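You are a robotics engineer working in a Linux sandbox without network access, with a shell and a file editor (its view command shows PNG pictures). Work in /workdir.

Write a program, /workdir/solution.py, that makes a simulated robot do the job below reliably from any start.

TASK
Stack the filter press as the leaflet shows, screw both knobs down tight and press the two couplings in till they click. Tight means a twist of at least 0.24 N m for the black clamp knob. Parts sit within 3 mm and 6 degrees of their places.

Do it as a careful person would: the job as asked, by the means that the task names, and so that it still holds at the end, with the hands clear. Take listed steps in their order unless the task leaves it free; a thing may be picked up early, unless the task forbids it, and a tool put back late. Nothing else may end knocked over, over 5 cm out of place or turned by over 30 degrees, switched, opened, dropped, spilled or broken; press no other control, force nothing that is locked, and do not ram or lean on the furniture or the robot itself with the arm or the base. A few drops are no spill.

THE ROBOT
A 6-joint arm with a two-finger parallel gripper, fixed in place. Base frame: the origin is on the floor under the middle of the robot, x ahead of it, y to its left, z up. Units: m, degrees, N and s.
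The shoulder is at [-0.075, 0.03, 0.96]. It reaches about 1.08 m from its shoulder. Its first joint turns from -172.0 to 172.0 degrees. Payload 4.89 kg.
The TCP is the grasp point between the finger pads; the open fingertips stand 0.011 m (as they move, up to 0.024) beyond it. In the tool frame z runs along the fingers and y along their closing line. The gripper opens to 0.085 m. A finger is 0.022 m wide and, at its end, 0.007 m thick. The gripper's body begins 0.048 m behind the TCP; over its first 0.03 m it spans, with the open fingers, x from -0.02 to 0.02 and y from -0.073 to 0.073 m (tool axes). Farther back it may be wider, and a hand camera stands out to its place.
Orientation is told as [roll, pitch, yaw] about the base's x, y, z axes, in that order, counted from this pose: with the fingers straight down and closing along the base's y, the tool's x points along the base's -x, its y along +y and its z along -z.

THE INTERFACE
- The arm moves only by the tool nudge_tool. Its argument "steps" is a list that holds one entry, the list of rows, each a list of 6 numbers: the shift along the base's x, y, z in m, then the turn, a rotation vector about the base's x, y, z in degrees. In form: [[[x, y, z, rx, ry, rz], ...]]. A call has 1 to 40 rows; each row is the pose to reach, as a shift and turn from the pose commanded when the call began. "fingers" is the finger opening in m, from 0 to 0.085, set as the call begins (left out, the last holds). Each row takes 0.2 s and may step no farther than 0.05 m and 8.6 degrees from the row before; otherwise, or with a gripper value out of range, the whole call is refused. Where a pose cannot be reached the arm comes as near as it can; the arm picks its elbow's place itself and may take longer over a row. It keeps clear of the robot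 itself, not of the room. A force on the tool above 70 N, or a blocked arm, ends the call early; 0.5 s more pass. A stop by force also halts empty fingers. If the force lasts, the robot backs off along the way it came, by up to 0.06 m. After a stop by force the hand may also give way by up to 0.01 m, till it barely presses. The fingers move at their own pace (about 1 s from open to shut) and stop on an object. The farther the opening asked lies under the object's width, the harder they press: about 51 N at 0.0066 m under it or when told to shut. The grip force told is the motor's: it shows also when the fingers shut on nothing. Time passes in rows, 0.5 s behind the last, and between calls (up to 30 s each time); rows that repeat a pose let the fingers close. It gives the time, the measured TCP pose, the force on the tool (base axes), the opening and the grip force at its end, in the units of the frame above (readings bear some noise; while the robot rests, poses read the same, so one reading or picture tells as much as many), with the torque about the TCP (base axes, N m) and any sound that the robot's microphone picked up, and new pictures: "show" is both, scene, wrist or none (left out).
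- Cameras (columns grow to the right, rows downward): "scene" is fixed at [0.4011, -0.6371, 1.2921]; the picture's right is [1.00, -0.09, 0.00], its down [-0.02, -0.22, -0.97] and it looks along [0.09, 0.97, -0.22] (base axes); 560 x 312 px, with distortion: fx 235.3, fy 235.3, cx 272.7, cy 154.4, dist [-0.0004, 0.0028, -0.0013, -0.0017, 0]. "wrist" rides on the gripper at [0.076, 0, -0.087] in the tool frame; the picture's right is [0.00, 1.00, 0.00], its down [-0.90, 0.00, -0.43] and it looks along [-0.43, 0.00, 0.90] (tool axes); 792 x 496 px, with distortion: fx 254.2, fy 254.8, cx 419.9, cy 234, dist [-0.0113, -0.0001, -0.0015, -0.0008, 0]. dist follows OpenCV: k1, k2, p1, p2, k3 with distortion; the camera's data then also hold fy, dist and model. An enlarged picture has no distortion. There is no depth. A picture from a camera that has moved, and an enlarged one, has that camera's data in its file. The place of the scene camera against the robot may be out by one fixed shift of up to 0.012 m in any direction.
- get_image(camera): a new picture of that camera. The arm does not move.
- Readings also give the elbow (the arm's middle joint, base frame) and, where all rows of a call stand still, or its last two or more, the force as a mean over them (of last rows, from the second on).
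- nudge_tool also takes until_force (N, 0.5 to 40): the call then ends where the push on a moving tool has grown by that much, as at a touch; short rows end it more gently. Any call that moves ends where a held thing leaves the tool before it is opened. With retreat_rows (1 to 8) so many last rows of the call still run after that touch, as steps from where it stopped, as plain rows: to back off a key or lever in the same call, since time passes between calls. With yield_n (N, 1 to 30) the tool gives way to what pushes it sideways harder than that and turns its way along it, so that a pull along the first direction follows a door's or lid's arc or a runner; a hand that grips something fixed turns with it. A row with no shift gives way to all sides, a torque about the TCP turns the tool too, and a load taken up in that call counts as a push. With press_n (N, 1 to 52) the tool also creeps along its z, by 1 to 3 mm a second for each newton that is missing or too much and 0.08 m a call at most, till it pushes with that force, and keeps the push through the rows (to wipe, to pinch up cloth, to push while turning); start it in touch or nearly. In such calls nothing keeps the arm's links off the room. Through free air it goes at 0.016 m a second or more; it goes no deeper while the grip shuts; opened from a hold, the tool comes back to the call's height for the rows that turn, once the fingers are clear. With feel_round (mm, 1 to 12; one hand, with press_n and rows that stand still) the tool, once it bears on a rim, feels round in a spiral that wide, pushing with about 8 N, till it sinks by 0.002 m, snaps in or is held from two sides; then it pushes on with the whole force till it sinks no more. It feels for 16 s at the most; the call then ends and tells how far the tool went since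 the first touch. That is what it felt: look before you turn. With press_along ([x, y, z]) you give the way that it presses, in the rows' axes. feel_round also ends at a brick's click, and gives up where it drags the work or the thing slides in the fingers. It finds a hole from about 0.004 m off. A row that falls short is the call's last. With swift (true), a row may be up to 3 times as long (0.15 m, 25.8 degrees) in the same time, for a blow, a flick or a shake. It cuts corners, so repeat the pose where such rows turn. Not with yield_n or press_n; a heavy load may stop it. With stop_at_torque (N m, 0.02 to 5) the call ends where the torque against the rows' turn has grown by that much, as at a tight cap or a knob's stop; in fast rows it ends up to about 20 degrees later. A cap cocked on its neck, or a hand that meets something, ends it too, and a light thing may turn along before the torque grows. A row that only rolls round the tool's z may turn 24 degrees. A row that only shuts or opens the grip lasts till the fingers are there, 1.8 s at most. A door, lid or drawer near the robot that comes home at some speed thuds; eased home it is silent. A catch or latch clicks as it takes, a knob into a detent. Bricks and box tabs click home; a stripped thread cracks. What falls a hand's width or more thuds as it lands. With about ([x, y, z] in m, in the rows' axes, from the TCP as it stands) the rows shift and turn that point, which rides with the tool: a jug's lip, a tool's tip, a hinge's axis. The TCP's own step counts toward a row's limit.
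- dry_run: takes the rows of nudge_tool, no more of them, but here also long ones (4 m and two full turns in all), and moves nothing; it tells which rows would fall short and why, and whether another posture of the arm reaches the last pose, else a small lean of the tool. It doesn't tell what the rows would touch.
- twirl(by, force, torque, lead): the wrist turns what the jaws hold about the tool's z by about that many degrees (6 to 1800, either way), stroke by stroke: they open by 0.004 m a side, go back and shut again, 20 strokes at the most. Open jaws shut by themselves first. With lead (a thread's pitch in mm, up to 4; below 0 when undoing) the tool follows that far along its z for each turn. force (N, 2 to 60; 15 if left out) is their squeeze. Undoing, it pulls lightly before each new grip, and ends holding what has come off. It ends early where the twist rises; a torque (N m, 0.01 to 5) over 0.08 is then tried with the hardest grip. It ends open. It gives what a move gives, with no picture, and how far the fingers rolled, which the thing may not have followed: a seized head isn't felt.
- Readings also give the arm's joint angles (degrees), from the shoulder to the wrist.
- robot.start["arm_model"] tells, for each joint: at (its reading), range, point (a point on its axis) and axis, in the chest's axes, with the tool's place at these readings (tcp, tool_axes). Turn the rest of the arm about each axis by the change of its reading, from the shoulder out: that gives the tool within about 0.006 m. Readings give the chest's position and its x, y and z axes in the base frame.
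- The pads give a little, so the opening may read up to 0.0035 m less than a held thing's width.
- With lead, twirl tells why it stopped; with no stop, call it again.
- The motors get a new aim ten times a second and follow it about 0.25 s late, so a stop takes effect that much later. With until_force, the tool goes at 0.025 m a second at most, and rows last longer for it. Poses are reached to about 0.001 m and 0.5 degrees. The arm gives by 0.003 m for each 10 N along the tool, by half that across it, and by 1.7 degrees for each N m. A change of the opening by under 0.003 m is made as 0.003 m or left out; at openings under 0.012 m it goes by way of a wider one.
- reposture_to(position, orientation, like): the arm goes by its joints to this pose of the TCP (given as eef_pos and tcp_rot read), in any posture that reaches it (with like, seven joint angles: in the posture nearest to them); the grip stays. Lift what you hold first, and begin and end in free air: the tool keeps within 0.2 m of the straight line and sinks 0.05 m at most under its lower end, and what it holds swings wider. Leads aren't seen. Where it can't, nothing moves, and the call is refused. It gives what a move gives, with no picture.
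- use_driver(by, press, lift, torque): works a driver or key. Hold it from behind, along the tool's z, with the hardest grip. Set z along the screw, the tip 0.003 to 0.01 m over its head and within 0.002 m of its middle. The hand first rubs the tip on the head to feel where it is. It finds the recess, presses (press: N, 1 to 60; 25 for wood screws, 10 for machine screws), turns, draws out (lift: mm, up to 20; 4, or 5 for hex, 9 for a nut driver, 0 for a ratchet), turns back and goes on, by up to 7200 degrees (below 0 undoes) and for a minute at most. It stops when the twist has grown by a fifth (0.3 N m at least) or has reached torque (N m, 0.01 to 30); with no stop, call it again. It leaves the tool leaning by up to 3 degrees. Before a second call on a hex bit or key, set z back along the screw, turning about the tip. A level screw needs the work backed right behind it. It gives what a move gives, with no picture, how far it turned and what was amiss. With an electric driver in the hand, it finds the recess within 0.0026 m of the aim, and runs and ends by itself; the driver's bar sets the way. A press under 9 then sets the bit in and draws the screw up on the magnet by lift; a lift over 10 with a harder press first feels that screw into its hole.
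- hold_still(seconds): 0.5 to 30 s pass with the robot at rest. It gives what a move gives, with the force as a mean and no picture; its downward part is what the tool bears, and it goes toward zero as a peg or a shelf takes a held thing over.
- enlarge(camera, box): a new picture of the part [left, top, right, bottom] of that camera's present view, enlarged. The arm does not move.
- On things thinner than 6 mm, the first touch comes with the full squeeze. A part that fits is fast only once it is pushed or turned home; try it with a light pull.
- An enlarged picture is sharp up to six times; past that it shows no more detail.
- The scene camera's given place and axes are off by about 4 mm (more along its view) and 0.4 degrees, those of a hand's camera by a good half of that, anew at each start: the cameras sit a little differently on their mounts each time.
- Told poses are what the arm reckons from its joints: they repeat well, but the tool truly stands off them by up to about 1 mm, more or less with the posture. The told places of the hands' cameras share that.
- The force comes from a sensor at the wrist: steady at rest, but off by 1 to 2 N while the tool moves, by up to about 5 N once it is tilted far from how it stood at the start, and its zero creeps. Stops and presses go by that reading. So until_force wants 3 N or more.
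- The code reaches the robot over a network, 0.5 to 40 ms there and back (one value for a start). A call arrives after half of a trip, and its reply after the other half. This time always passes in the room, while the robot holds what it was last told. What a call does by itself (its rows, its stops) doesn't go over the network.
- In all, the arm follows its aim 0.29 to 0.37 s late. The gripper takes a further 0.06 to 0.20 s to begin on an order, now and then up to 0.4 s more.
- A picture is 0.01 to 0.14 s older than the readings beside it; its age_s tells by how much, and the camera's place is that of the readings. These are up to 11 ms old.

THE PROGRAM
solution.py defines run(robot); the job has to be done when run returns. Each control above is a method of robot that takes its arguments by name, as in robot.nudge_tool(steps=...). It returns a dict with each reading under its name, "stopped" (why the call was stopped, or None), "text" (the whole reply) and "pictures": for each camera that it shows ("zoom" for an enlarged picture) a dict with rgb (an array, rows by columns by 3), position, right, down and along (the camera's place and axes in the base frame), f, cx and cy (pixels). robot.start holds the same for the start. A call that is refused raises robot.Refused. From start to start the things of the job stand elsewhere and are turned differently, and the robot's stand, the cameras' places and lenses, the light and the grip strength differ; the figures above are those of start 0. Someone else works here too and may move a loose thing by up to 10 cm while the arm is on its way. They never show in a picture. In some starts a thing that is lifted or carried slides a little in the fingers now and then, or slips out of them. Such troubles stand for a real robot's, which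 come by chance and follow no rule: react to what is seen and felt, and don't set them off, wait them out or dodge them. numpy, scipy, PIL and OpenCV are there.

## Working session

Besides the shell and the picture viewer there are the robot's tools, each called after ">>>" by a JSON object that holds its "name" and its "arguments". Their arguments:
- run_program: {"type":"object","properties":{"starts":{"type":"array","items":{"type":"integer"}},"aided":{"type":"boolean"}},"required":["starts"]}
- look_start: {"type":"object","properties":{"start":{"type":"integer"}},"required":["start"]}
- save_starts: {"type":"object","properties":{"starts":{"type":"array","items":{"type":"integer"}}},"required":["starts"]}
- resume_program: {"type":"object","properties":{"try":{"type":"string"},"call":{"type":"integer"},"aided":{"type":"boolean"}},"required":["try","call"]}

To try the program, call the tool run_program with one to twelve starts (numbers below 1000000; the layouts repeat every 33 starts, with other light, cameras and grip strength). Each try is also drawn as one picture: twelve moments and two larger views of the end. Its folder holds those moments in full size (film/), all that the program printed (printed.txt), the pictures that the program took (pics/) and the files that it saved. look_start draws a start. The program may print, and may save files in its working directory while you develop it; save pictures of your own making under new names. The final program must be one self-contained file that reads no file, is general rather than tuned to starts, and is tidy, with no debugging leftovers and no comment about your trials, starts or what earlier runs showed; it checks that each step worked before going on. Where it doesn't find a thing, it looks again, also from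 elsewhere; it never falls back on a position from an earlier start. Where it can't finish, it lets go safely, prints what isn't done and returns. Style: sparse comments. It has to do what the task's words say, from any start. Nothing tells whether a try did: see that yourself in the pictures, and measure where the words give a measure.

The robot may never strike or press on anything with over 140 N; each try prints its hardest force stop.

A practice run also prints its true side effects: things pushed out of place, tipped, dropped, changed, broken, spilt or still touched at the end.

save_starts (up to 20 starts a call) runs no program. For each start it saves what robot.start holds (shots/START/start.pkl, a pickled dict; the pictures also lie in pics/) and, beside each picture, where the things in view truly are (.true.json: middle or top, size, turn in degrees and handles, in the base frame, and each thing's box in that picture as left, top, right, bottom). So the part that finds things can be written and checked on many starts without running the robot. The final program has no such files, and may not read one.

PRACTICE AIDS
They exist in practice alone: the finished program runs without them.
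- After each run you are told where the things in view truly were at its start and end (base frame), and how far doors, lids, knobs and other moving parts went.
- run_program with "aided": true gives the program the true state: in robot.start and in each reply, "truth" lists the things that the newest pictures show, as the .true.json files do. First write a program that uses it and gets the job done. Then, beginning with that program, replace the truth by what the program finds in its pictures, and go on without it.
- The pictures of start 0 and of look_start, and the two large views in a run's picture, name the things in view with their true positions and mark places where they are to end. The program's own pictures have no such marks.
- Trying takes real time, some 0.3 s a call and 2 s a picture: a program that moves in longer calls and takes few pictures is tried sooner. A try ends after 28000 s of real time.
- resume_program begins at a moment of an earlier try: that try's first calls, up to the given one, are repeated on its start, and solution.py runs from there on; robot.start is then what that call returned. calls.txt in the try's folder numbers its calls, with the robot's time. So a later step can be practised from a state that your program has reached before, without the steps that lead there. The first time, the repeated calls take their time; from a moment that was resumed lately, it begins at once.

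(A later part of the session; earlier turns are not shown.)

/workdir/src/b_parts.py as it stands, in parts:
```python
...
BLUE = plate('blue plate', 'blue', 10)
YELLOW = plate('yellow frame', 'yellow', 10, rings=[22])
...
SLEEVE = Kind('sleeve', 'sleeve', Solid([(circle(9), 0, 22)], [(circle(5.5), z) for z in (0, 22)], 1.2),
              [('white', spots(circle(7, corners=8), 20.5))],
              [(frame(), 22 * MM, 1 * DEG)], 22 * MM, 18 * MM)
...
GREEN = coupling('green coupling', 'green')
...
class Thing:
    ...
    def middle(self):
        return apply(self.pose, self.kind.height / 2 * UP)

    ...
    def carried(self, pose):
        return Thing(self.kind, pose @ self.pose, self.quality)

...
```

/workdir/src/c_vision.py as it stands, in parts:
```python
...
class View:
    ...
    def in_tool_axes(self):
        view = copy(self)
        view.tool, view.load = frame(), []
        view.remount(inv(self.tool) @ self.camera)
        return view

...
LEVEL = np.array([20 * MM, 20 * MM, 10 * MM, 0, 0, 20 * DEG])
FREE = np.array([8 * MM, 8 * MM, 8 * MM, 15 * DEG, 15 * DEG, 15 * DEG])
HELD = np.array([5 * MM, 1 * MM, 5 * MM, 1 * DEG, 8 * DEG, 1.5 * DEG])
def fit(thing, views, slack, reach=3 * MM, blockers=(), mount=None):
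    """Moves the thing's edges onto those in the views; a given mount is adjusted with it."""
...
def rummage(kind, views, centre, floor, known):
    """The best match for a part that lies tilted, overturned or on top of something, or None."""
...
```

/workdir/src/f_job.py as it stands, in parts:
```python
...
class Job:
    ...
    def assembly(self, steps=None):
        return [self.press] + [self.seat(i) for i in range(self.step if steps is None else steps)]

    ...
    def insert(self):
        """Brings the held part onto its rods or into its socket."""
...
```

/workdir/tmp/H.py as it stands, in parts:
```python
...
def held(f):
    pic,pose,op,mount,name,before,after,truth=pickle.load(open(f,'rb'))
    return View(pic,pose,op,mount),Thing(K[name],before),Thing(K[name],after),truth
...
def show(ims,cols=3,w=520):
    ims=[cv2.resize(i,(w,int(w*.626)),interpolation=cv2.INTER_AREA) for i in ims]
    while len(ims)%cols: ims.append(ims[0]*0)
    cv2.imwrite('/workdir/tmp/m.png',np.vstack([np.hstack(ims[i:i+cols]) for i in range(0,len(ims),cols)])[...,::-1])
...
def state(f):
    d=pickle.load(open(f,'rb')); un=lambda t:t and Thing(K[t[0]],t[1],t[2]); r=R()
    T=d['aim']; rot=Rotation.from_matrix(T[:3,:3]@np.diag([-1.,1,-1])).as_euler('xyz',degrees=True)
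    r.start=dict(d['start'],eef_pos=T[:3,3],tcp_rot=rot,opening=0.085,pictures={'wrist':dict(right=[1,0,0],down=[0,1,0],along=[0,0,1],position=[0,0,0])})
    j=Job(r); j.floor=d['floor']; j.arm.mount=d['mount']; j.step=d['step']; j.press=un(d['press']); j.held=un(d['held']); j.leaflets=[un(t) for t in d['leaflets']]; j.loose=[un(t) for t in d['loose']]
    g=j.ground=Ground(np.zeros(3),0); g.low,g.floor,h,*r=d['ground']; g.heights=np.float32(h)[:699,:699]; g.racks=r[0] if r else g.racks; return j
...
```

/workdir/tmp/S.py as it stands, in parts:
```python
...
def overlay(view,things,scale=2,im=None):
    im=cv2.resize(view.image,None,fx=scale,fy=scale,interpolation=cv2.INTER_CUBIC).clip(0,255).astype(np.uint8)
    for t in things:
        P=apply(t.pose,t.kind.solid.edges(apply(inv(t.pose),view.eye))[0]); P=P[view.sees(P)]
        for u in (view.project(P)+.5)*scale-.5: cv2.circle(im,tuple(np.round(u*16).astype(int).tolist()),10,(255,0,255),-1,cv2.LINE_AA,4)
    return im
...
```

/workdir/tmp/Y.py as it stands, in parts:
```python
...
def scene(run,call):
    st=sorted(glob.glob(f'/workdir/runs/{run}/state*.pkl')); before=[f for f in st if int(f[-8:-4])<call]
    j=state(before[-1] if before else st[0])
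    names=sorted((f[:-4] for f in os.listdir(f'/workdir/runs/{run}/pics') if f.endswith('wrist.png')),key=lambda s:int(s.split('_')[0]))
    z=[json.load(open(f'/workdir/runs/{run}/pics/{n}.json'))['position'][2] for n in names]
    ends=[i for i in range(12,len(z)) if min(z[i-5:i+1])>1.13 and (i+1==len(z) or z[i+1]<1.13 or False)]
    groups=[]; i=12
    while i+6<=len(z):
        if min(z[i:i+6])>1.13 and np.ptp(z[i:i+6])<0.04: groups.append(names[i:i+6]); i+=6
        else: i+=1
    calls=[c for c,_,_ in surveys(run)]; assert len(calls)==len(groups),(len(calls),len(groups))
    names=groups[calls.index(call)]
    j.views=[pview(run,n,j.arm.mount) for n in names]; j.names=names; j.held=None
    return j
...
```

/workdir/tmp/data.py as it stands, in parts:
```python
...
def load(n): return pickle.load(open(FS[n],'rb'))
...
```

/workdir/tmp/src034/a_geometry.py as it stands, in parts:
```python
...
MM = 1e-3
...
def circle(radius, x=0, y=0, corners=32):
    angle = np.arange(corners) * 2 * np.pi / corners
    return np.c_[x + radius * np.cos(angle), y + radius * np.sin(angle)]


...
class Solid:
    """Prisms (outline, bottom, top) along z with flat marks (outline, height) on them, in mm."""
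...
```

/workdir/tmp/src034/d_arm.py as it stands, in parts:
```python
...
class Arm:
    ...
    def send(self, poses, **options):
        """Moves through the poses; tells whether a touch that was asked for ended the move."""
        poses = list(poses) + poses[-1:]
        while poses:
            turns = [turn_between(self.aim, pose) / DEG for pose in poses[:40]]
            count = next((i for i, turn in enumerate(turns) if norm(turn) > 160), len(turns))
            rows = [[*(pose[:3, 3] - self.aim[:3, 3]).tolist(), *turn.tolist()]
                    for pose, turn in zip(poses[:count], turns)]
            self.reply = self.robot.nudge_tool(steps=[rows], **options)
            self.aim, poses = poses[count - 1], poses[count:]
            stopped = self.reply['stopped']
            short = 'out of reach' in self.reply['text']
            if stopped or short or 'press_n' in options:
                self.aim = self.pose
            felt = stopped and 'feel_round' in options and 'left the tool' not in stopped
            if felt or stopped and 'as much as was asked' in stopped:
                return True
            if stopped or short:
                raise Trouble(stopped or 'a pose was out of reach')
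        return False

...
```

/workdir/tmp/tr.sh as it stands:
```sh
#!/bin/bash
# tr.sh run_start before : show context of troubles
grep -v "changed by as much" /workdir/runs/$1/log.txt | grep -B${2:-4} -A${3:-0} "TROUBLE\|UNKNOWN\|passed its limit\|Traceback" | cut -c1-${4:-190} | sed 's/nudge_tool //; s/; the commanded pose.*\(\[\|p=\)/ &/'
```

View /workdir/tmp/m.png

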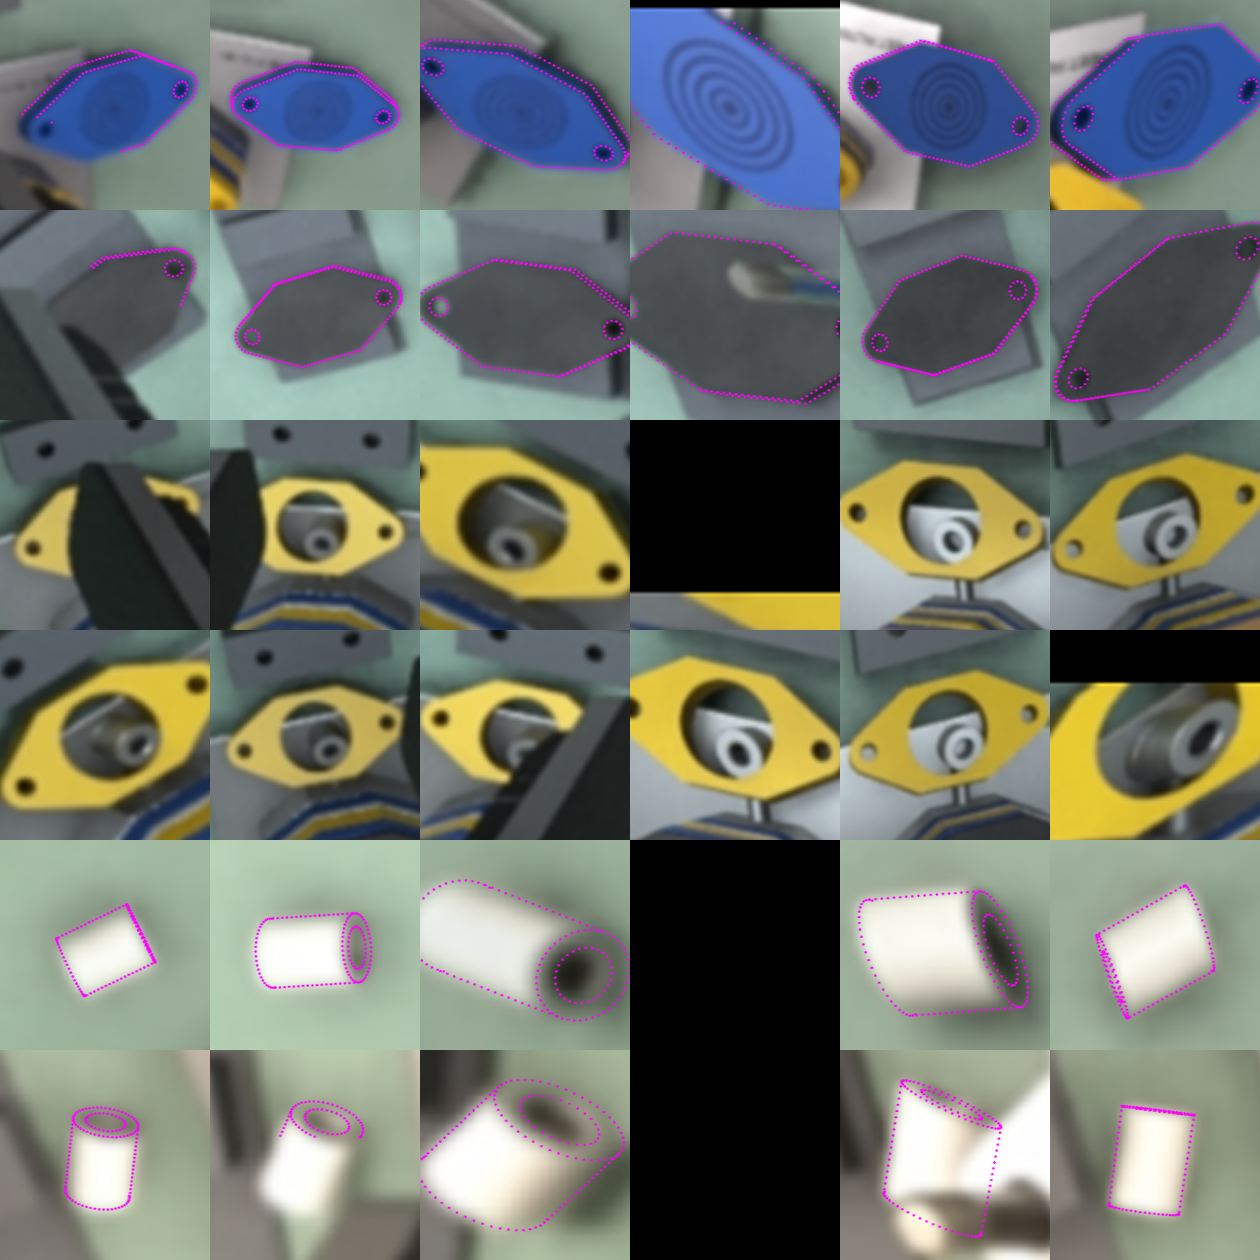

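```bash
cd /workdir; for r in 5 7; do echo "== $r"; tmp/tr.sh 034_start$r 9 7 170; done; echo == 3; tmp/tr.sh 034_start3 3 0 170 | grep -B3 missed; echo == 13;  tmp/tr.sh 034_start13 3 0 170 | grep -B3 missed
```

```text
== 5
#504   measure press q0.69 d=[ 0.31 -0.1   0.  ] r=[ 0.    0.   -0.21] 
#506 t1091 s13 sight q0.87 off [-0.58 -0.14  0.27] err [-0.62 -0.25  0.6 ] seat err [-0.04 -0.11  0.33]
#509 t1096 s14 lower short 0.0 F=[-0.3 -0.2  0.3] d=[ 0.   -1.11  0.08] r=[-0.09 -0.05  0.07]
      #510 twirl stop=the twist at the wrist rose to the torque asked for [] p=[0.6632, 0.5716, 0.9151] F=[-0.1, -0.4, 0.0] open=0.0528 ['fingers rolled: 0.0']
#510 t1110 s14 tighten 
#511 t1111 s14 retighten 
--- #511 fit_next 14 green coupling
#515   measure green coupling q0.64 d=[0.03 0.22 0.  ] r=[-0.   -0.   -0.52] err [-0.05  0.12 -0.23]
#518 t1124 s14 lower short 0.0 F=[-0.2 -0.2  0.6] d=[ 0.65  0.28 -0.87] r=[ 0.13  0.05 -0.38]
TROUBLE the fingers missed the green coupling
--- #519 take_stock 14 green coupling
#535 t1155 s14 survey cpu 7 leaflets [1.0] loose 2/2 gre0.65 red0.77
--- #535 fit_next 14 green coupling
#539   measure green coupling q0.67 d=[-0.97  0.92  0.  ] r=[ 0.    0.   -0.87] err [-0.13  0.2  -1.23]
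#542 t1174 s14 lower short 0.0 F=[-0.3 -1.9 -0.7] d=[-0.24  0.11  0.21] r=[ 0.17  0.13 -0.02]
#546 t1178 s14 measure_held green coupling q0.76 d=[ 0.74  0.47 -0.77] r=[ 0.06  0.06 -0.19] err [-0.43  0.55  0.51]
#546 t1178 s14 pick_up green coupling direct=True opening=0.0165 F=33.9 lean=45 askew=0
--
#633 t1310 s15 bear_down 25 push [ 1.4 -0.5 25.2]
      #635 stop=stopped in row 3: it sank and bears again, or is held from two sides;  [] p=[0.6794, 0.525, 0.8916] F=[-0.7, -2.8, 0.0] open=0.0165 
#646 t1334 s15 bear_down 25 push [-0.5 -0.2 23.5]
#647 t1335 s15 plug_in True
#647 t1335 s15 insert 
#653   measure press q0.77 d=[ 0.06 -0.18  0.  ] r=[ 0.    0.   -0.05] 
#654   measure head plate q0.81 d=[-0.94  0.06 -0.49] r=[0.   0.   0.04] err [-0.47 -0.06 -0.67]
#658 t1356 s15 lower short 0.0 F=[-0.2  0.  -0.2] d=[ 0.07 -0.14 -0.16] r=[-0.21  0.07 -0.21]
#659 t1358 s15 click_in None
TROUBLE the red coupling is not in its place
--- #659 take_stock 15 red coupling
#675 t1387 s15 survey cpu 4 leaflets [1.0] loose 0/1 
   UNKNOWN {'name': 'red inlet coupling', 'centre': [0.674, 0.527, 0.87], 'size': [0.017, 0.017, 0.046], 'yaw': -34.0, 'tilt': 90}
#679   measure press q0.75 d=[-0.37 -0.34  0.  ] r=[ 0.    0.   -0.18] 
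#680   measure head plate q0.78 d=[-0.72  0.01 -0.59] r=[ 0.    0.   -0.03] err [-0.49 -0.17 -0.76]
#684 t1408 s15 lower short 0.0 F=[ 0.2 -0.1 -0.5] d=[ 0.19 -0.03  0.44] r=[ 0.07  0.07 -0.03]
#685 t1410 s15 click_in None
#685 STRAYS missing ['red coupling'] cpu 32 ['red coupling q0.79 tilt 88 at [674.21 527.03 869.56] err [ 0.21  0.03 -0.44] true tilt 90']
#690   measure red coupling q0.66 d=[ 0.51 -0.89  2.7 ] r=[ 1.52  1.5  -0.78] err [ 0.47 -0.7   2.09]
#693 t1456 s15 lower short 0.0 F=[ 1.6 -0.7 -2.4] d=[ 0.5  -0.2   0.56] r=[0.01 0.01 0.2 ]
== 7
#415 t626 s12 bear_down 4.5 push [-0.2  0.2  2.7]
#415 t626 s12 set_on_thread True
#415 t626 s12 insert 
      #416 twirl stop=None [] p=[0.7232, -0.0648, 0.9198] F=[0.9, -0.4, 1.2] open=0.0514 ['fingers rolled: 1070.0']
      #417 twirl stop=None [] p=[0.7235, -0.0647, 0.9178] F=[-0.3, -0.7, 1.6] open=0.0514 ['fingers rolled: 900.0']
      #418 twirl stop=the twist at the wrist rose to the torque asked for [] p=[0.7231, -0.0649, 0.918] F=[-0.4, -0.8, 1.8] open=0.0514 ['fingers rolled: 224.0']
#418 t806 s12 tighten 
#423   measure press q0.70 d=[ 0.25 -0.01  0.  ] r=[ 0.   0.  -0.5] 
#425 t811 s12 sight NONE seat err [0.81 0.04 0.77]
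TROUBLE the knob is not in its place
--- #425 take_stock 12 knob
#440 t835 s12 survey cpu 10 leaflets [0.92] loose 3/4 kno0.92 gre0.63 red0.68
   UNKNOWN {'name': 'black clamp knob', 'centre': [0.723, -0.065, 0.894], 'size': [0.036, 0.036, 0.021], 'yaw': 136.0, 'tilt': 0}
#444   measure press q0.61 d=[-0.56  0.1   0.  ] r=[ 0.    0.   -0.23] 
#446 t850 s12 sight q0.89 off [-0.88 -0.48  1.14] err [-0.53 -0.38  1.91] seat err [0.34 0.1  0.77]
#449 t856 s12 lower short 0.0 F=[ 0.  -0.5  1.2] d=[-0.07  0.08 -0.21] r=[-0.04  0.14 -0.12]
      #450 twirl stop=the twist at the wrist rose to the torque asked for [] p=[0.7226, -0.0643, 0.9163] F=[0.2, -0.8, 1.3] open=0.0522 ['fingers rolled: 7.0']
#450 t870 s12 tighten 
#451 t872 s12 retighten 
#455   measure press q0.69 d=[ 0.23 -0.24  0.  ] r=[ 0.    0.   -0.06] 
--
#520 t1158 s14 measure_held green coupling q0.74 d=[ 0.63 -0.55 -0.77] r=[-0.06  0.12  0.14] err [-0.27 -0.11  1.47]
#520 t1158 s14 pick_up green coupling direct=True opening=0.0163 F=24.3 lean=45 askew=0
#525 t1169 s14 measure_held green coupling q0.75 d=[-0.04 -0.01  0.07] r=[-0.04  0.24  0.05] err [-1.07  0.42  0.9 ]
#529 t1175 s14 lower short 5.5 F=[-0.5 -0.6  0.9] d=[-0.1  -0.32  5.5 ] r=[0.22 0.26 0.1 ]
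#536 t1183 s14 bear_down 25 push [-0.9  0.5 11.3]
#537 t1184 s14 plug_in True
#537 t1184 s14 insert 
#543   measure press q0.83 d=[-0.18  0.01  0.  ] r=[ 0.    0.   -0.02] 
#547 t1204 s14 lower short 13.1 F=[ 0.8 -1.1  2.9] d=[ 0.89  0.08 13.09] r=[ 0.1  -0.   -0.01]
      #562 stop=stopped in row 1: the force on the tool passed its limit at 80 N (the  ['heard: snap'] p=[0.6644, -0.1097, 0.83] F=[0.3, -0.9, 1.7] open=0.0 
#563 t1223 s14 click_in -0.0005112753606560938
--- #563 fit_next 15 red coupling
#567   measure red coupling q0.62 d=[-0.34  0.14  0.  ] r=[ 0.    0.   -0.03] err [-0.11  0.18  0.21]
#570 t1233 s15 lower short 0.0 F=[ 0.2 -1.8  1.5] d=[-0.39  0.82 -0.52] r=[-0.1  -0.2   0.17]
#574 t1237 s15 measure_held red coupling q0.71 d=[-0.07  0.69 -0.15] r=[-0.03 -0.17 -0.13] err [-0.12 -0.27 -0.1 ]
#574 t1237 s15 pick_up red coupling direct=False opening=0.0163 F=24.2 lean=0 askew=0
#577 t1240 s15 measure_held red coupling q0.69 d=[-0.02  0.13 -0.02] r=[-0.02 -0.1  -0.19] err [-0.05  0.17 -0.22]
== 3
--- #267 fit_next 6 blue plate
#272   measure blue plate q0.97 d=[ 0.12 -0.64 -0.5 ] r=[ 0.    0.   -0.15] err [-0.2   0.47 -1.6 ]
#275 t462 s6 lower short 0.0 F=[ 0.4  0.6 -0.4] d=[ 0.28 -0.2  -0.58] r=[-0.03  0.11 -0.38]
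TROUBLE the fingers missed the blue plate
== 13
--- #143 fit_next 2 yellow frame
#147   measure yellow frame q0.98 d=[ 0.43 -0.52  0.55] r=[0.   0.   0.21] err [-0.42  0.34  0.51]
#150 t276 s2 lower short 0.0 F=[-0.6  0.7  0.7] d=[-0.18 -0.64 -0.43] r=[ 0.19  0.11 -0.08]
TROUBLE the fingers missed the yellow frame
```

```bash
cd /workdir && grep -v "changed by as much" runs/034_start5/log.txt | sed -n '/fit_next 15/,$p' | cut -c1-200 | sed 's/nudge_tool //' | awk 'NR<=14 || NR>=34'; python3 - <<'E'
import sys; sys.path.insert(0,'/workdir/tmp')
from H import *
for run,a,b,k in (('034_start5',511,535,GREEN),('034_start3',267,0,BLUE),('034_start13',143,0,YELLOW)):
    fs=sorted(glob.glob(f'/workdir/runs/{run}/state*.pkl')); i=[int(f[-8:-4]) for f in fs].index(a)
    for f in (fs[i],fs[i+2]): print(run,f[-8:-4],[t.middle[:2].round(3) for t in state(f).loose if t.kind is k])
E
```

```text
--- #579 fit_next 15 red coupling
#583   measure red coupling q0.62 d=[0.07 0.3  0.  ] r=[ 0.   -0.    0.05] err [-0.19  0.42 -0.23]
#586 t1243 s15 lower short 0.0 F=[-0.5  0.3  0.5] d=[-0.37 -0.33  0.25] r=[ 0.21 -0.21 -0.12]
#590 t1248 s15 measure_held red coupling q0.57 d=[-0.55 -0.15 -0.99] r=[ 0.17 -0.01  1.28] err [0.13 0.6  1.03]
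#590 t1248 s15 pick_up red coupling direct=False opening=0.0459 F=26.6 lean=8 askew=0
#593 t1250 s15 measure_held red coupling q0.65 d=[ 0.09 -0.06  0.81] r=[ 0.92  0.02 -0.19] err [ 0.21  0.4  -0.16]
#594 t1252 s15 lower short 0.0 F=[-0.5  0.3  2.9] d=[ 0.25 -0.51  0.97] r=[ 0.31  0.06 -0.38]
#596 t1256 s15 put_down 
#601   measure red coupling q0.65 d=[-0.17 -0.7   0.  ] r=[-0.   0.   1.3] err [ 0.48 -0.27 -0.21]
#604 t1272 s15 lower short 0.0 F=[ 0.3 -0.2 -0.6] d=[ 0.28  0.38 -0.09] r=[-0.02 -0.24 -0.3 ]
#608 t1276 s15 measure_held red coupling q0.74 d=[ 0.8   0.24 -0.57] r=[-0.01  0.23  0.12] err [-0.6  -0.44  0.96]
#608 t1276 s15 pick_up red coupling direct=True opening=0.0165 F=29.0 lean=45 askew=0
#613 t1288 s15 measure_held red coupling q0.78 d=[ 0.14 -0.01 -0.13] r=[ 0.06  0.23 -0.02] err [-0.15 -0.11  0.66]
#617 t1293 s15 lower short 6.2 F=[ 1.1 -0.9 -2. ] d=[0.27 0.49 6.24] r=[-0.06 -0.12 -0.19]
#693 t1456 s15 lower short 0.0 F=[ 1.6 -0.7 -2.4] d=[ 0.5  -0.2   0.56] r=[0.01 0.01 0.2 ]
#697 t1460 s15 measure_held red coupling q0.76 d=[-0.75  0.78  1.23] r=[-0.07  0.3   0.08] err [-0.36 -0.69  0.54]
#697 t1460 s15 pick_up red coupling direct=True opening=0.0165 F=33.9 lean=46 askew=2
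#700 t1464 s15 measure_held red coupling q0.76 d=[ 0.03  0.03 -0.07] r=[-0.06  0.2   0.13] err [-0.04  0.08  0.18]
#701 t1466 s15 lower short 2.3 F=[ 2.2 -0.6 -2. ] d=[-0.33 -0.35  2.28] r=[ 0.09 -0.05  0.1 ]
#703 t1470 s15 put_down 
--- #703 fit_next 15 red coupling
#707   measure red coupling q0.65 d=[-0.3   0.02  0.  ] r=[ 0.    0.   -0.01] err [ 0.09 -0.09 -0.22]
#710 t1478 s15 lower short 0.0 F=[ 1.8 -0.3 -2.4] d=[ 0.04  0.68 -0.19] r=[-0.02 -0.23  0.41]
#714 t1482 s15 measure_held red coupling q0.75 d=[ 0.45 -0.21 -0.34] r=[ 0.02  0.31 -0.07] err [-0.33 -0.13  0.42]
#714 t1482 s15 pick_up red coupling direct=True opening=0.0165 F=34.6 lean=45 askew=0
#719 t1493 s15 measure_held red coupling q0.77 d=[ 0.42  0.08 -0.37] r=[-0.09  0.19  0.1 ] err [-0.6   0.38  0.63]
#723 t1498 s15 lower short 5.7 F=[ 1.2  0.1 -2.3] d=[-0.16 -0.4   5.73] r=[ 0.02 -0.12 -0.01]
#733 t1509 s15 bear_down 25 push [-0.9  0.1 15.6]
#734 t1510 s15 plug_in True
#734 t1510 s15 insert 
#740   measure press q0.79 d=[ 0.22 -0.15  0.  ] r=[0.   0.   0.04] 
#741   measure head plate q0.79 d=[-0.76  0.17 -1.45] r=[0.   0.   0.34] err [-0.31 -0.17 -1.62]
#745 t1530 s15 lower short 13.0 F=[0.7 0.2 0.8] d=[-0.09  0.07 13.04] r=[-0.21 -0.07 -0.07]
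      #763 stop=None ['heard: snap'] p=[0.6941, 0.54, 0.9192] F=[2.2, 1.3, 35.6] open=0.0 
#763 t1550 s15 bear_down 62 push [ 1.7  1.4 35.8]
#764 t1552 s15 click_in -0.0008642126036595421
end 768 1559.2 2446.9996945858
034_start5 0511 [array([0.646, 0.371])]
034_start5 0535 [array([0.563, 0.337])]
034_start3 0267 [array([0.557, 0.781])]
034_start3 0292 [array([0.502, 0.804])]
034_start13 0143 [array([0.477, 0.832]), array([0.271, 0.84 ]), array([0.177, 0.726])]
034_start13 0167 [array([0.276, 0.925]), array([0.477, 0.831]), array([0.178, 0.726])]
```

```bash
cd /workdir && export OMP_NUM_THREADS=1 && cat > tmp/t25.py <<'E'
from Y import *
data=[]
for f in sorted(glob.glob('/workdir/runs/034_start*/held*.pkl')):
    if pickle.load(open(f,'rb'))[4]=='sleeve': data.append(held(f))
print(len(data)); data=data[::3]
j=scene('034_start27',528); j2=scene('034_start32',613)
lying=[(jj,rummage(SLEEVE,jj.views,jj.press.middle,jj.floor,jj.assembly()+jj.leaflets+[t for t in jj.loose if t.kind is not SLEEVE])) for jj in (j,j2)]
for r,h in ((9,5.5),(8.5,5.5),(8.5,5),(8.25,5),(8,5),(8,4.6),(8.5,4.6)):
    k=copy(SLEEVE); k.solid=Solid([(circle(r),0,22)],[(circle(h),z) for z in (0,22)],1.2)
    q=[fit(Thing(k,a.pose),[v.in_tool_axes()],HELD*[0,1,1,1,1,1],2*MM).quality for v,b,a,_ in data]
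    up=[fit(Thing(k,t.pose),jj.views,LEVEL,2*MM) for jj in (scene('034_start13',519),scene('034_start15',222)) for t in jj.loose if t.kind is SLEEVE]
    ly=[fit(Thing(k,t.pose),jj.views,FREE,2*MM) for jj,t in lying]
    print(r,h,np.mean(q).round(2),[(round(t.quality,2),round(t.middle[2],4)) for t in up+ly])
show([overlay(v,[a.carried(v.tool)],1) for v,b,a,_ in data[:2]],2,640)
E
cd tmp; python3 t25.py | sed 's/np.float64//g'
```

```text
28
9 5.5 0.77 [((0.7), (0.7522)), ((0.77), (0.7515)), ((0.76), (0.7498)), ((0.77), (0.75)), ((0.7), (0.7479)), ((0.71), (0.747))]
8.5 5.5 0.68 [((0.71), (0.7526)), ((0.74), (0.7537)), ((0.72), (0.7497)), ((0.75), (0.7499)), ((0.77), (0.7494)), ((0.7), (0.7486))]
8.5 5 0.62 [((0.75), (0.7525)), ((0.79), (0.7535)), ((0.79), (0.7497)), ((0.82), (0.7498)), ((0.77), (0.7493)), ((0.7), (0.7488))]
8.25 5 0.61 [((0.67), (0.7517)), ((0.72), (0.7511)), ((0.74), (0.7493)), ((0.79), (0.7496)), ((0.78), (0.7499)), ((0.71), (0.7493))]
8 5 0.56 [((0.64), (0.7515)), ((0.66), (0.7509)), ((0.65), (0.7487)), ((0.72), (0.7492)), ((0.79), (0.7503)), ((0.74), (0.7496))]
8 4.6 0.54 [((0.66), (0.7515)), ((0.69), (0.7512)), ((0.71), (0.749)), ((0.77), (0.7492)), ((0.78), (0.7504)), ((0.73), (0.7495))]
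8.5 4.6 0.63 [((0.82), (0.7524)), ((0.89), (0.7522)), ((0.83), (0.7497)), ((0.86), (0.7498)), ((0.76), (0.7491)), ((0.7), (0.7488))]
```

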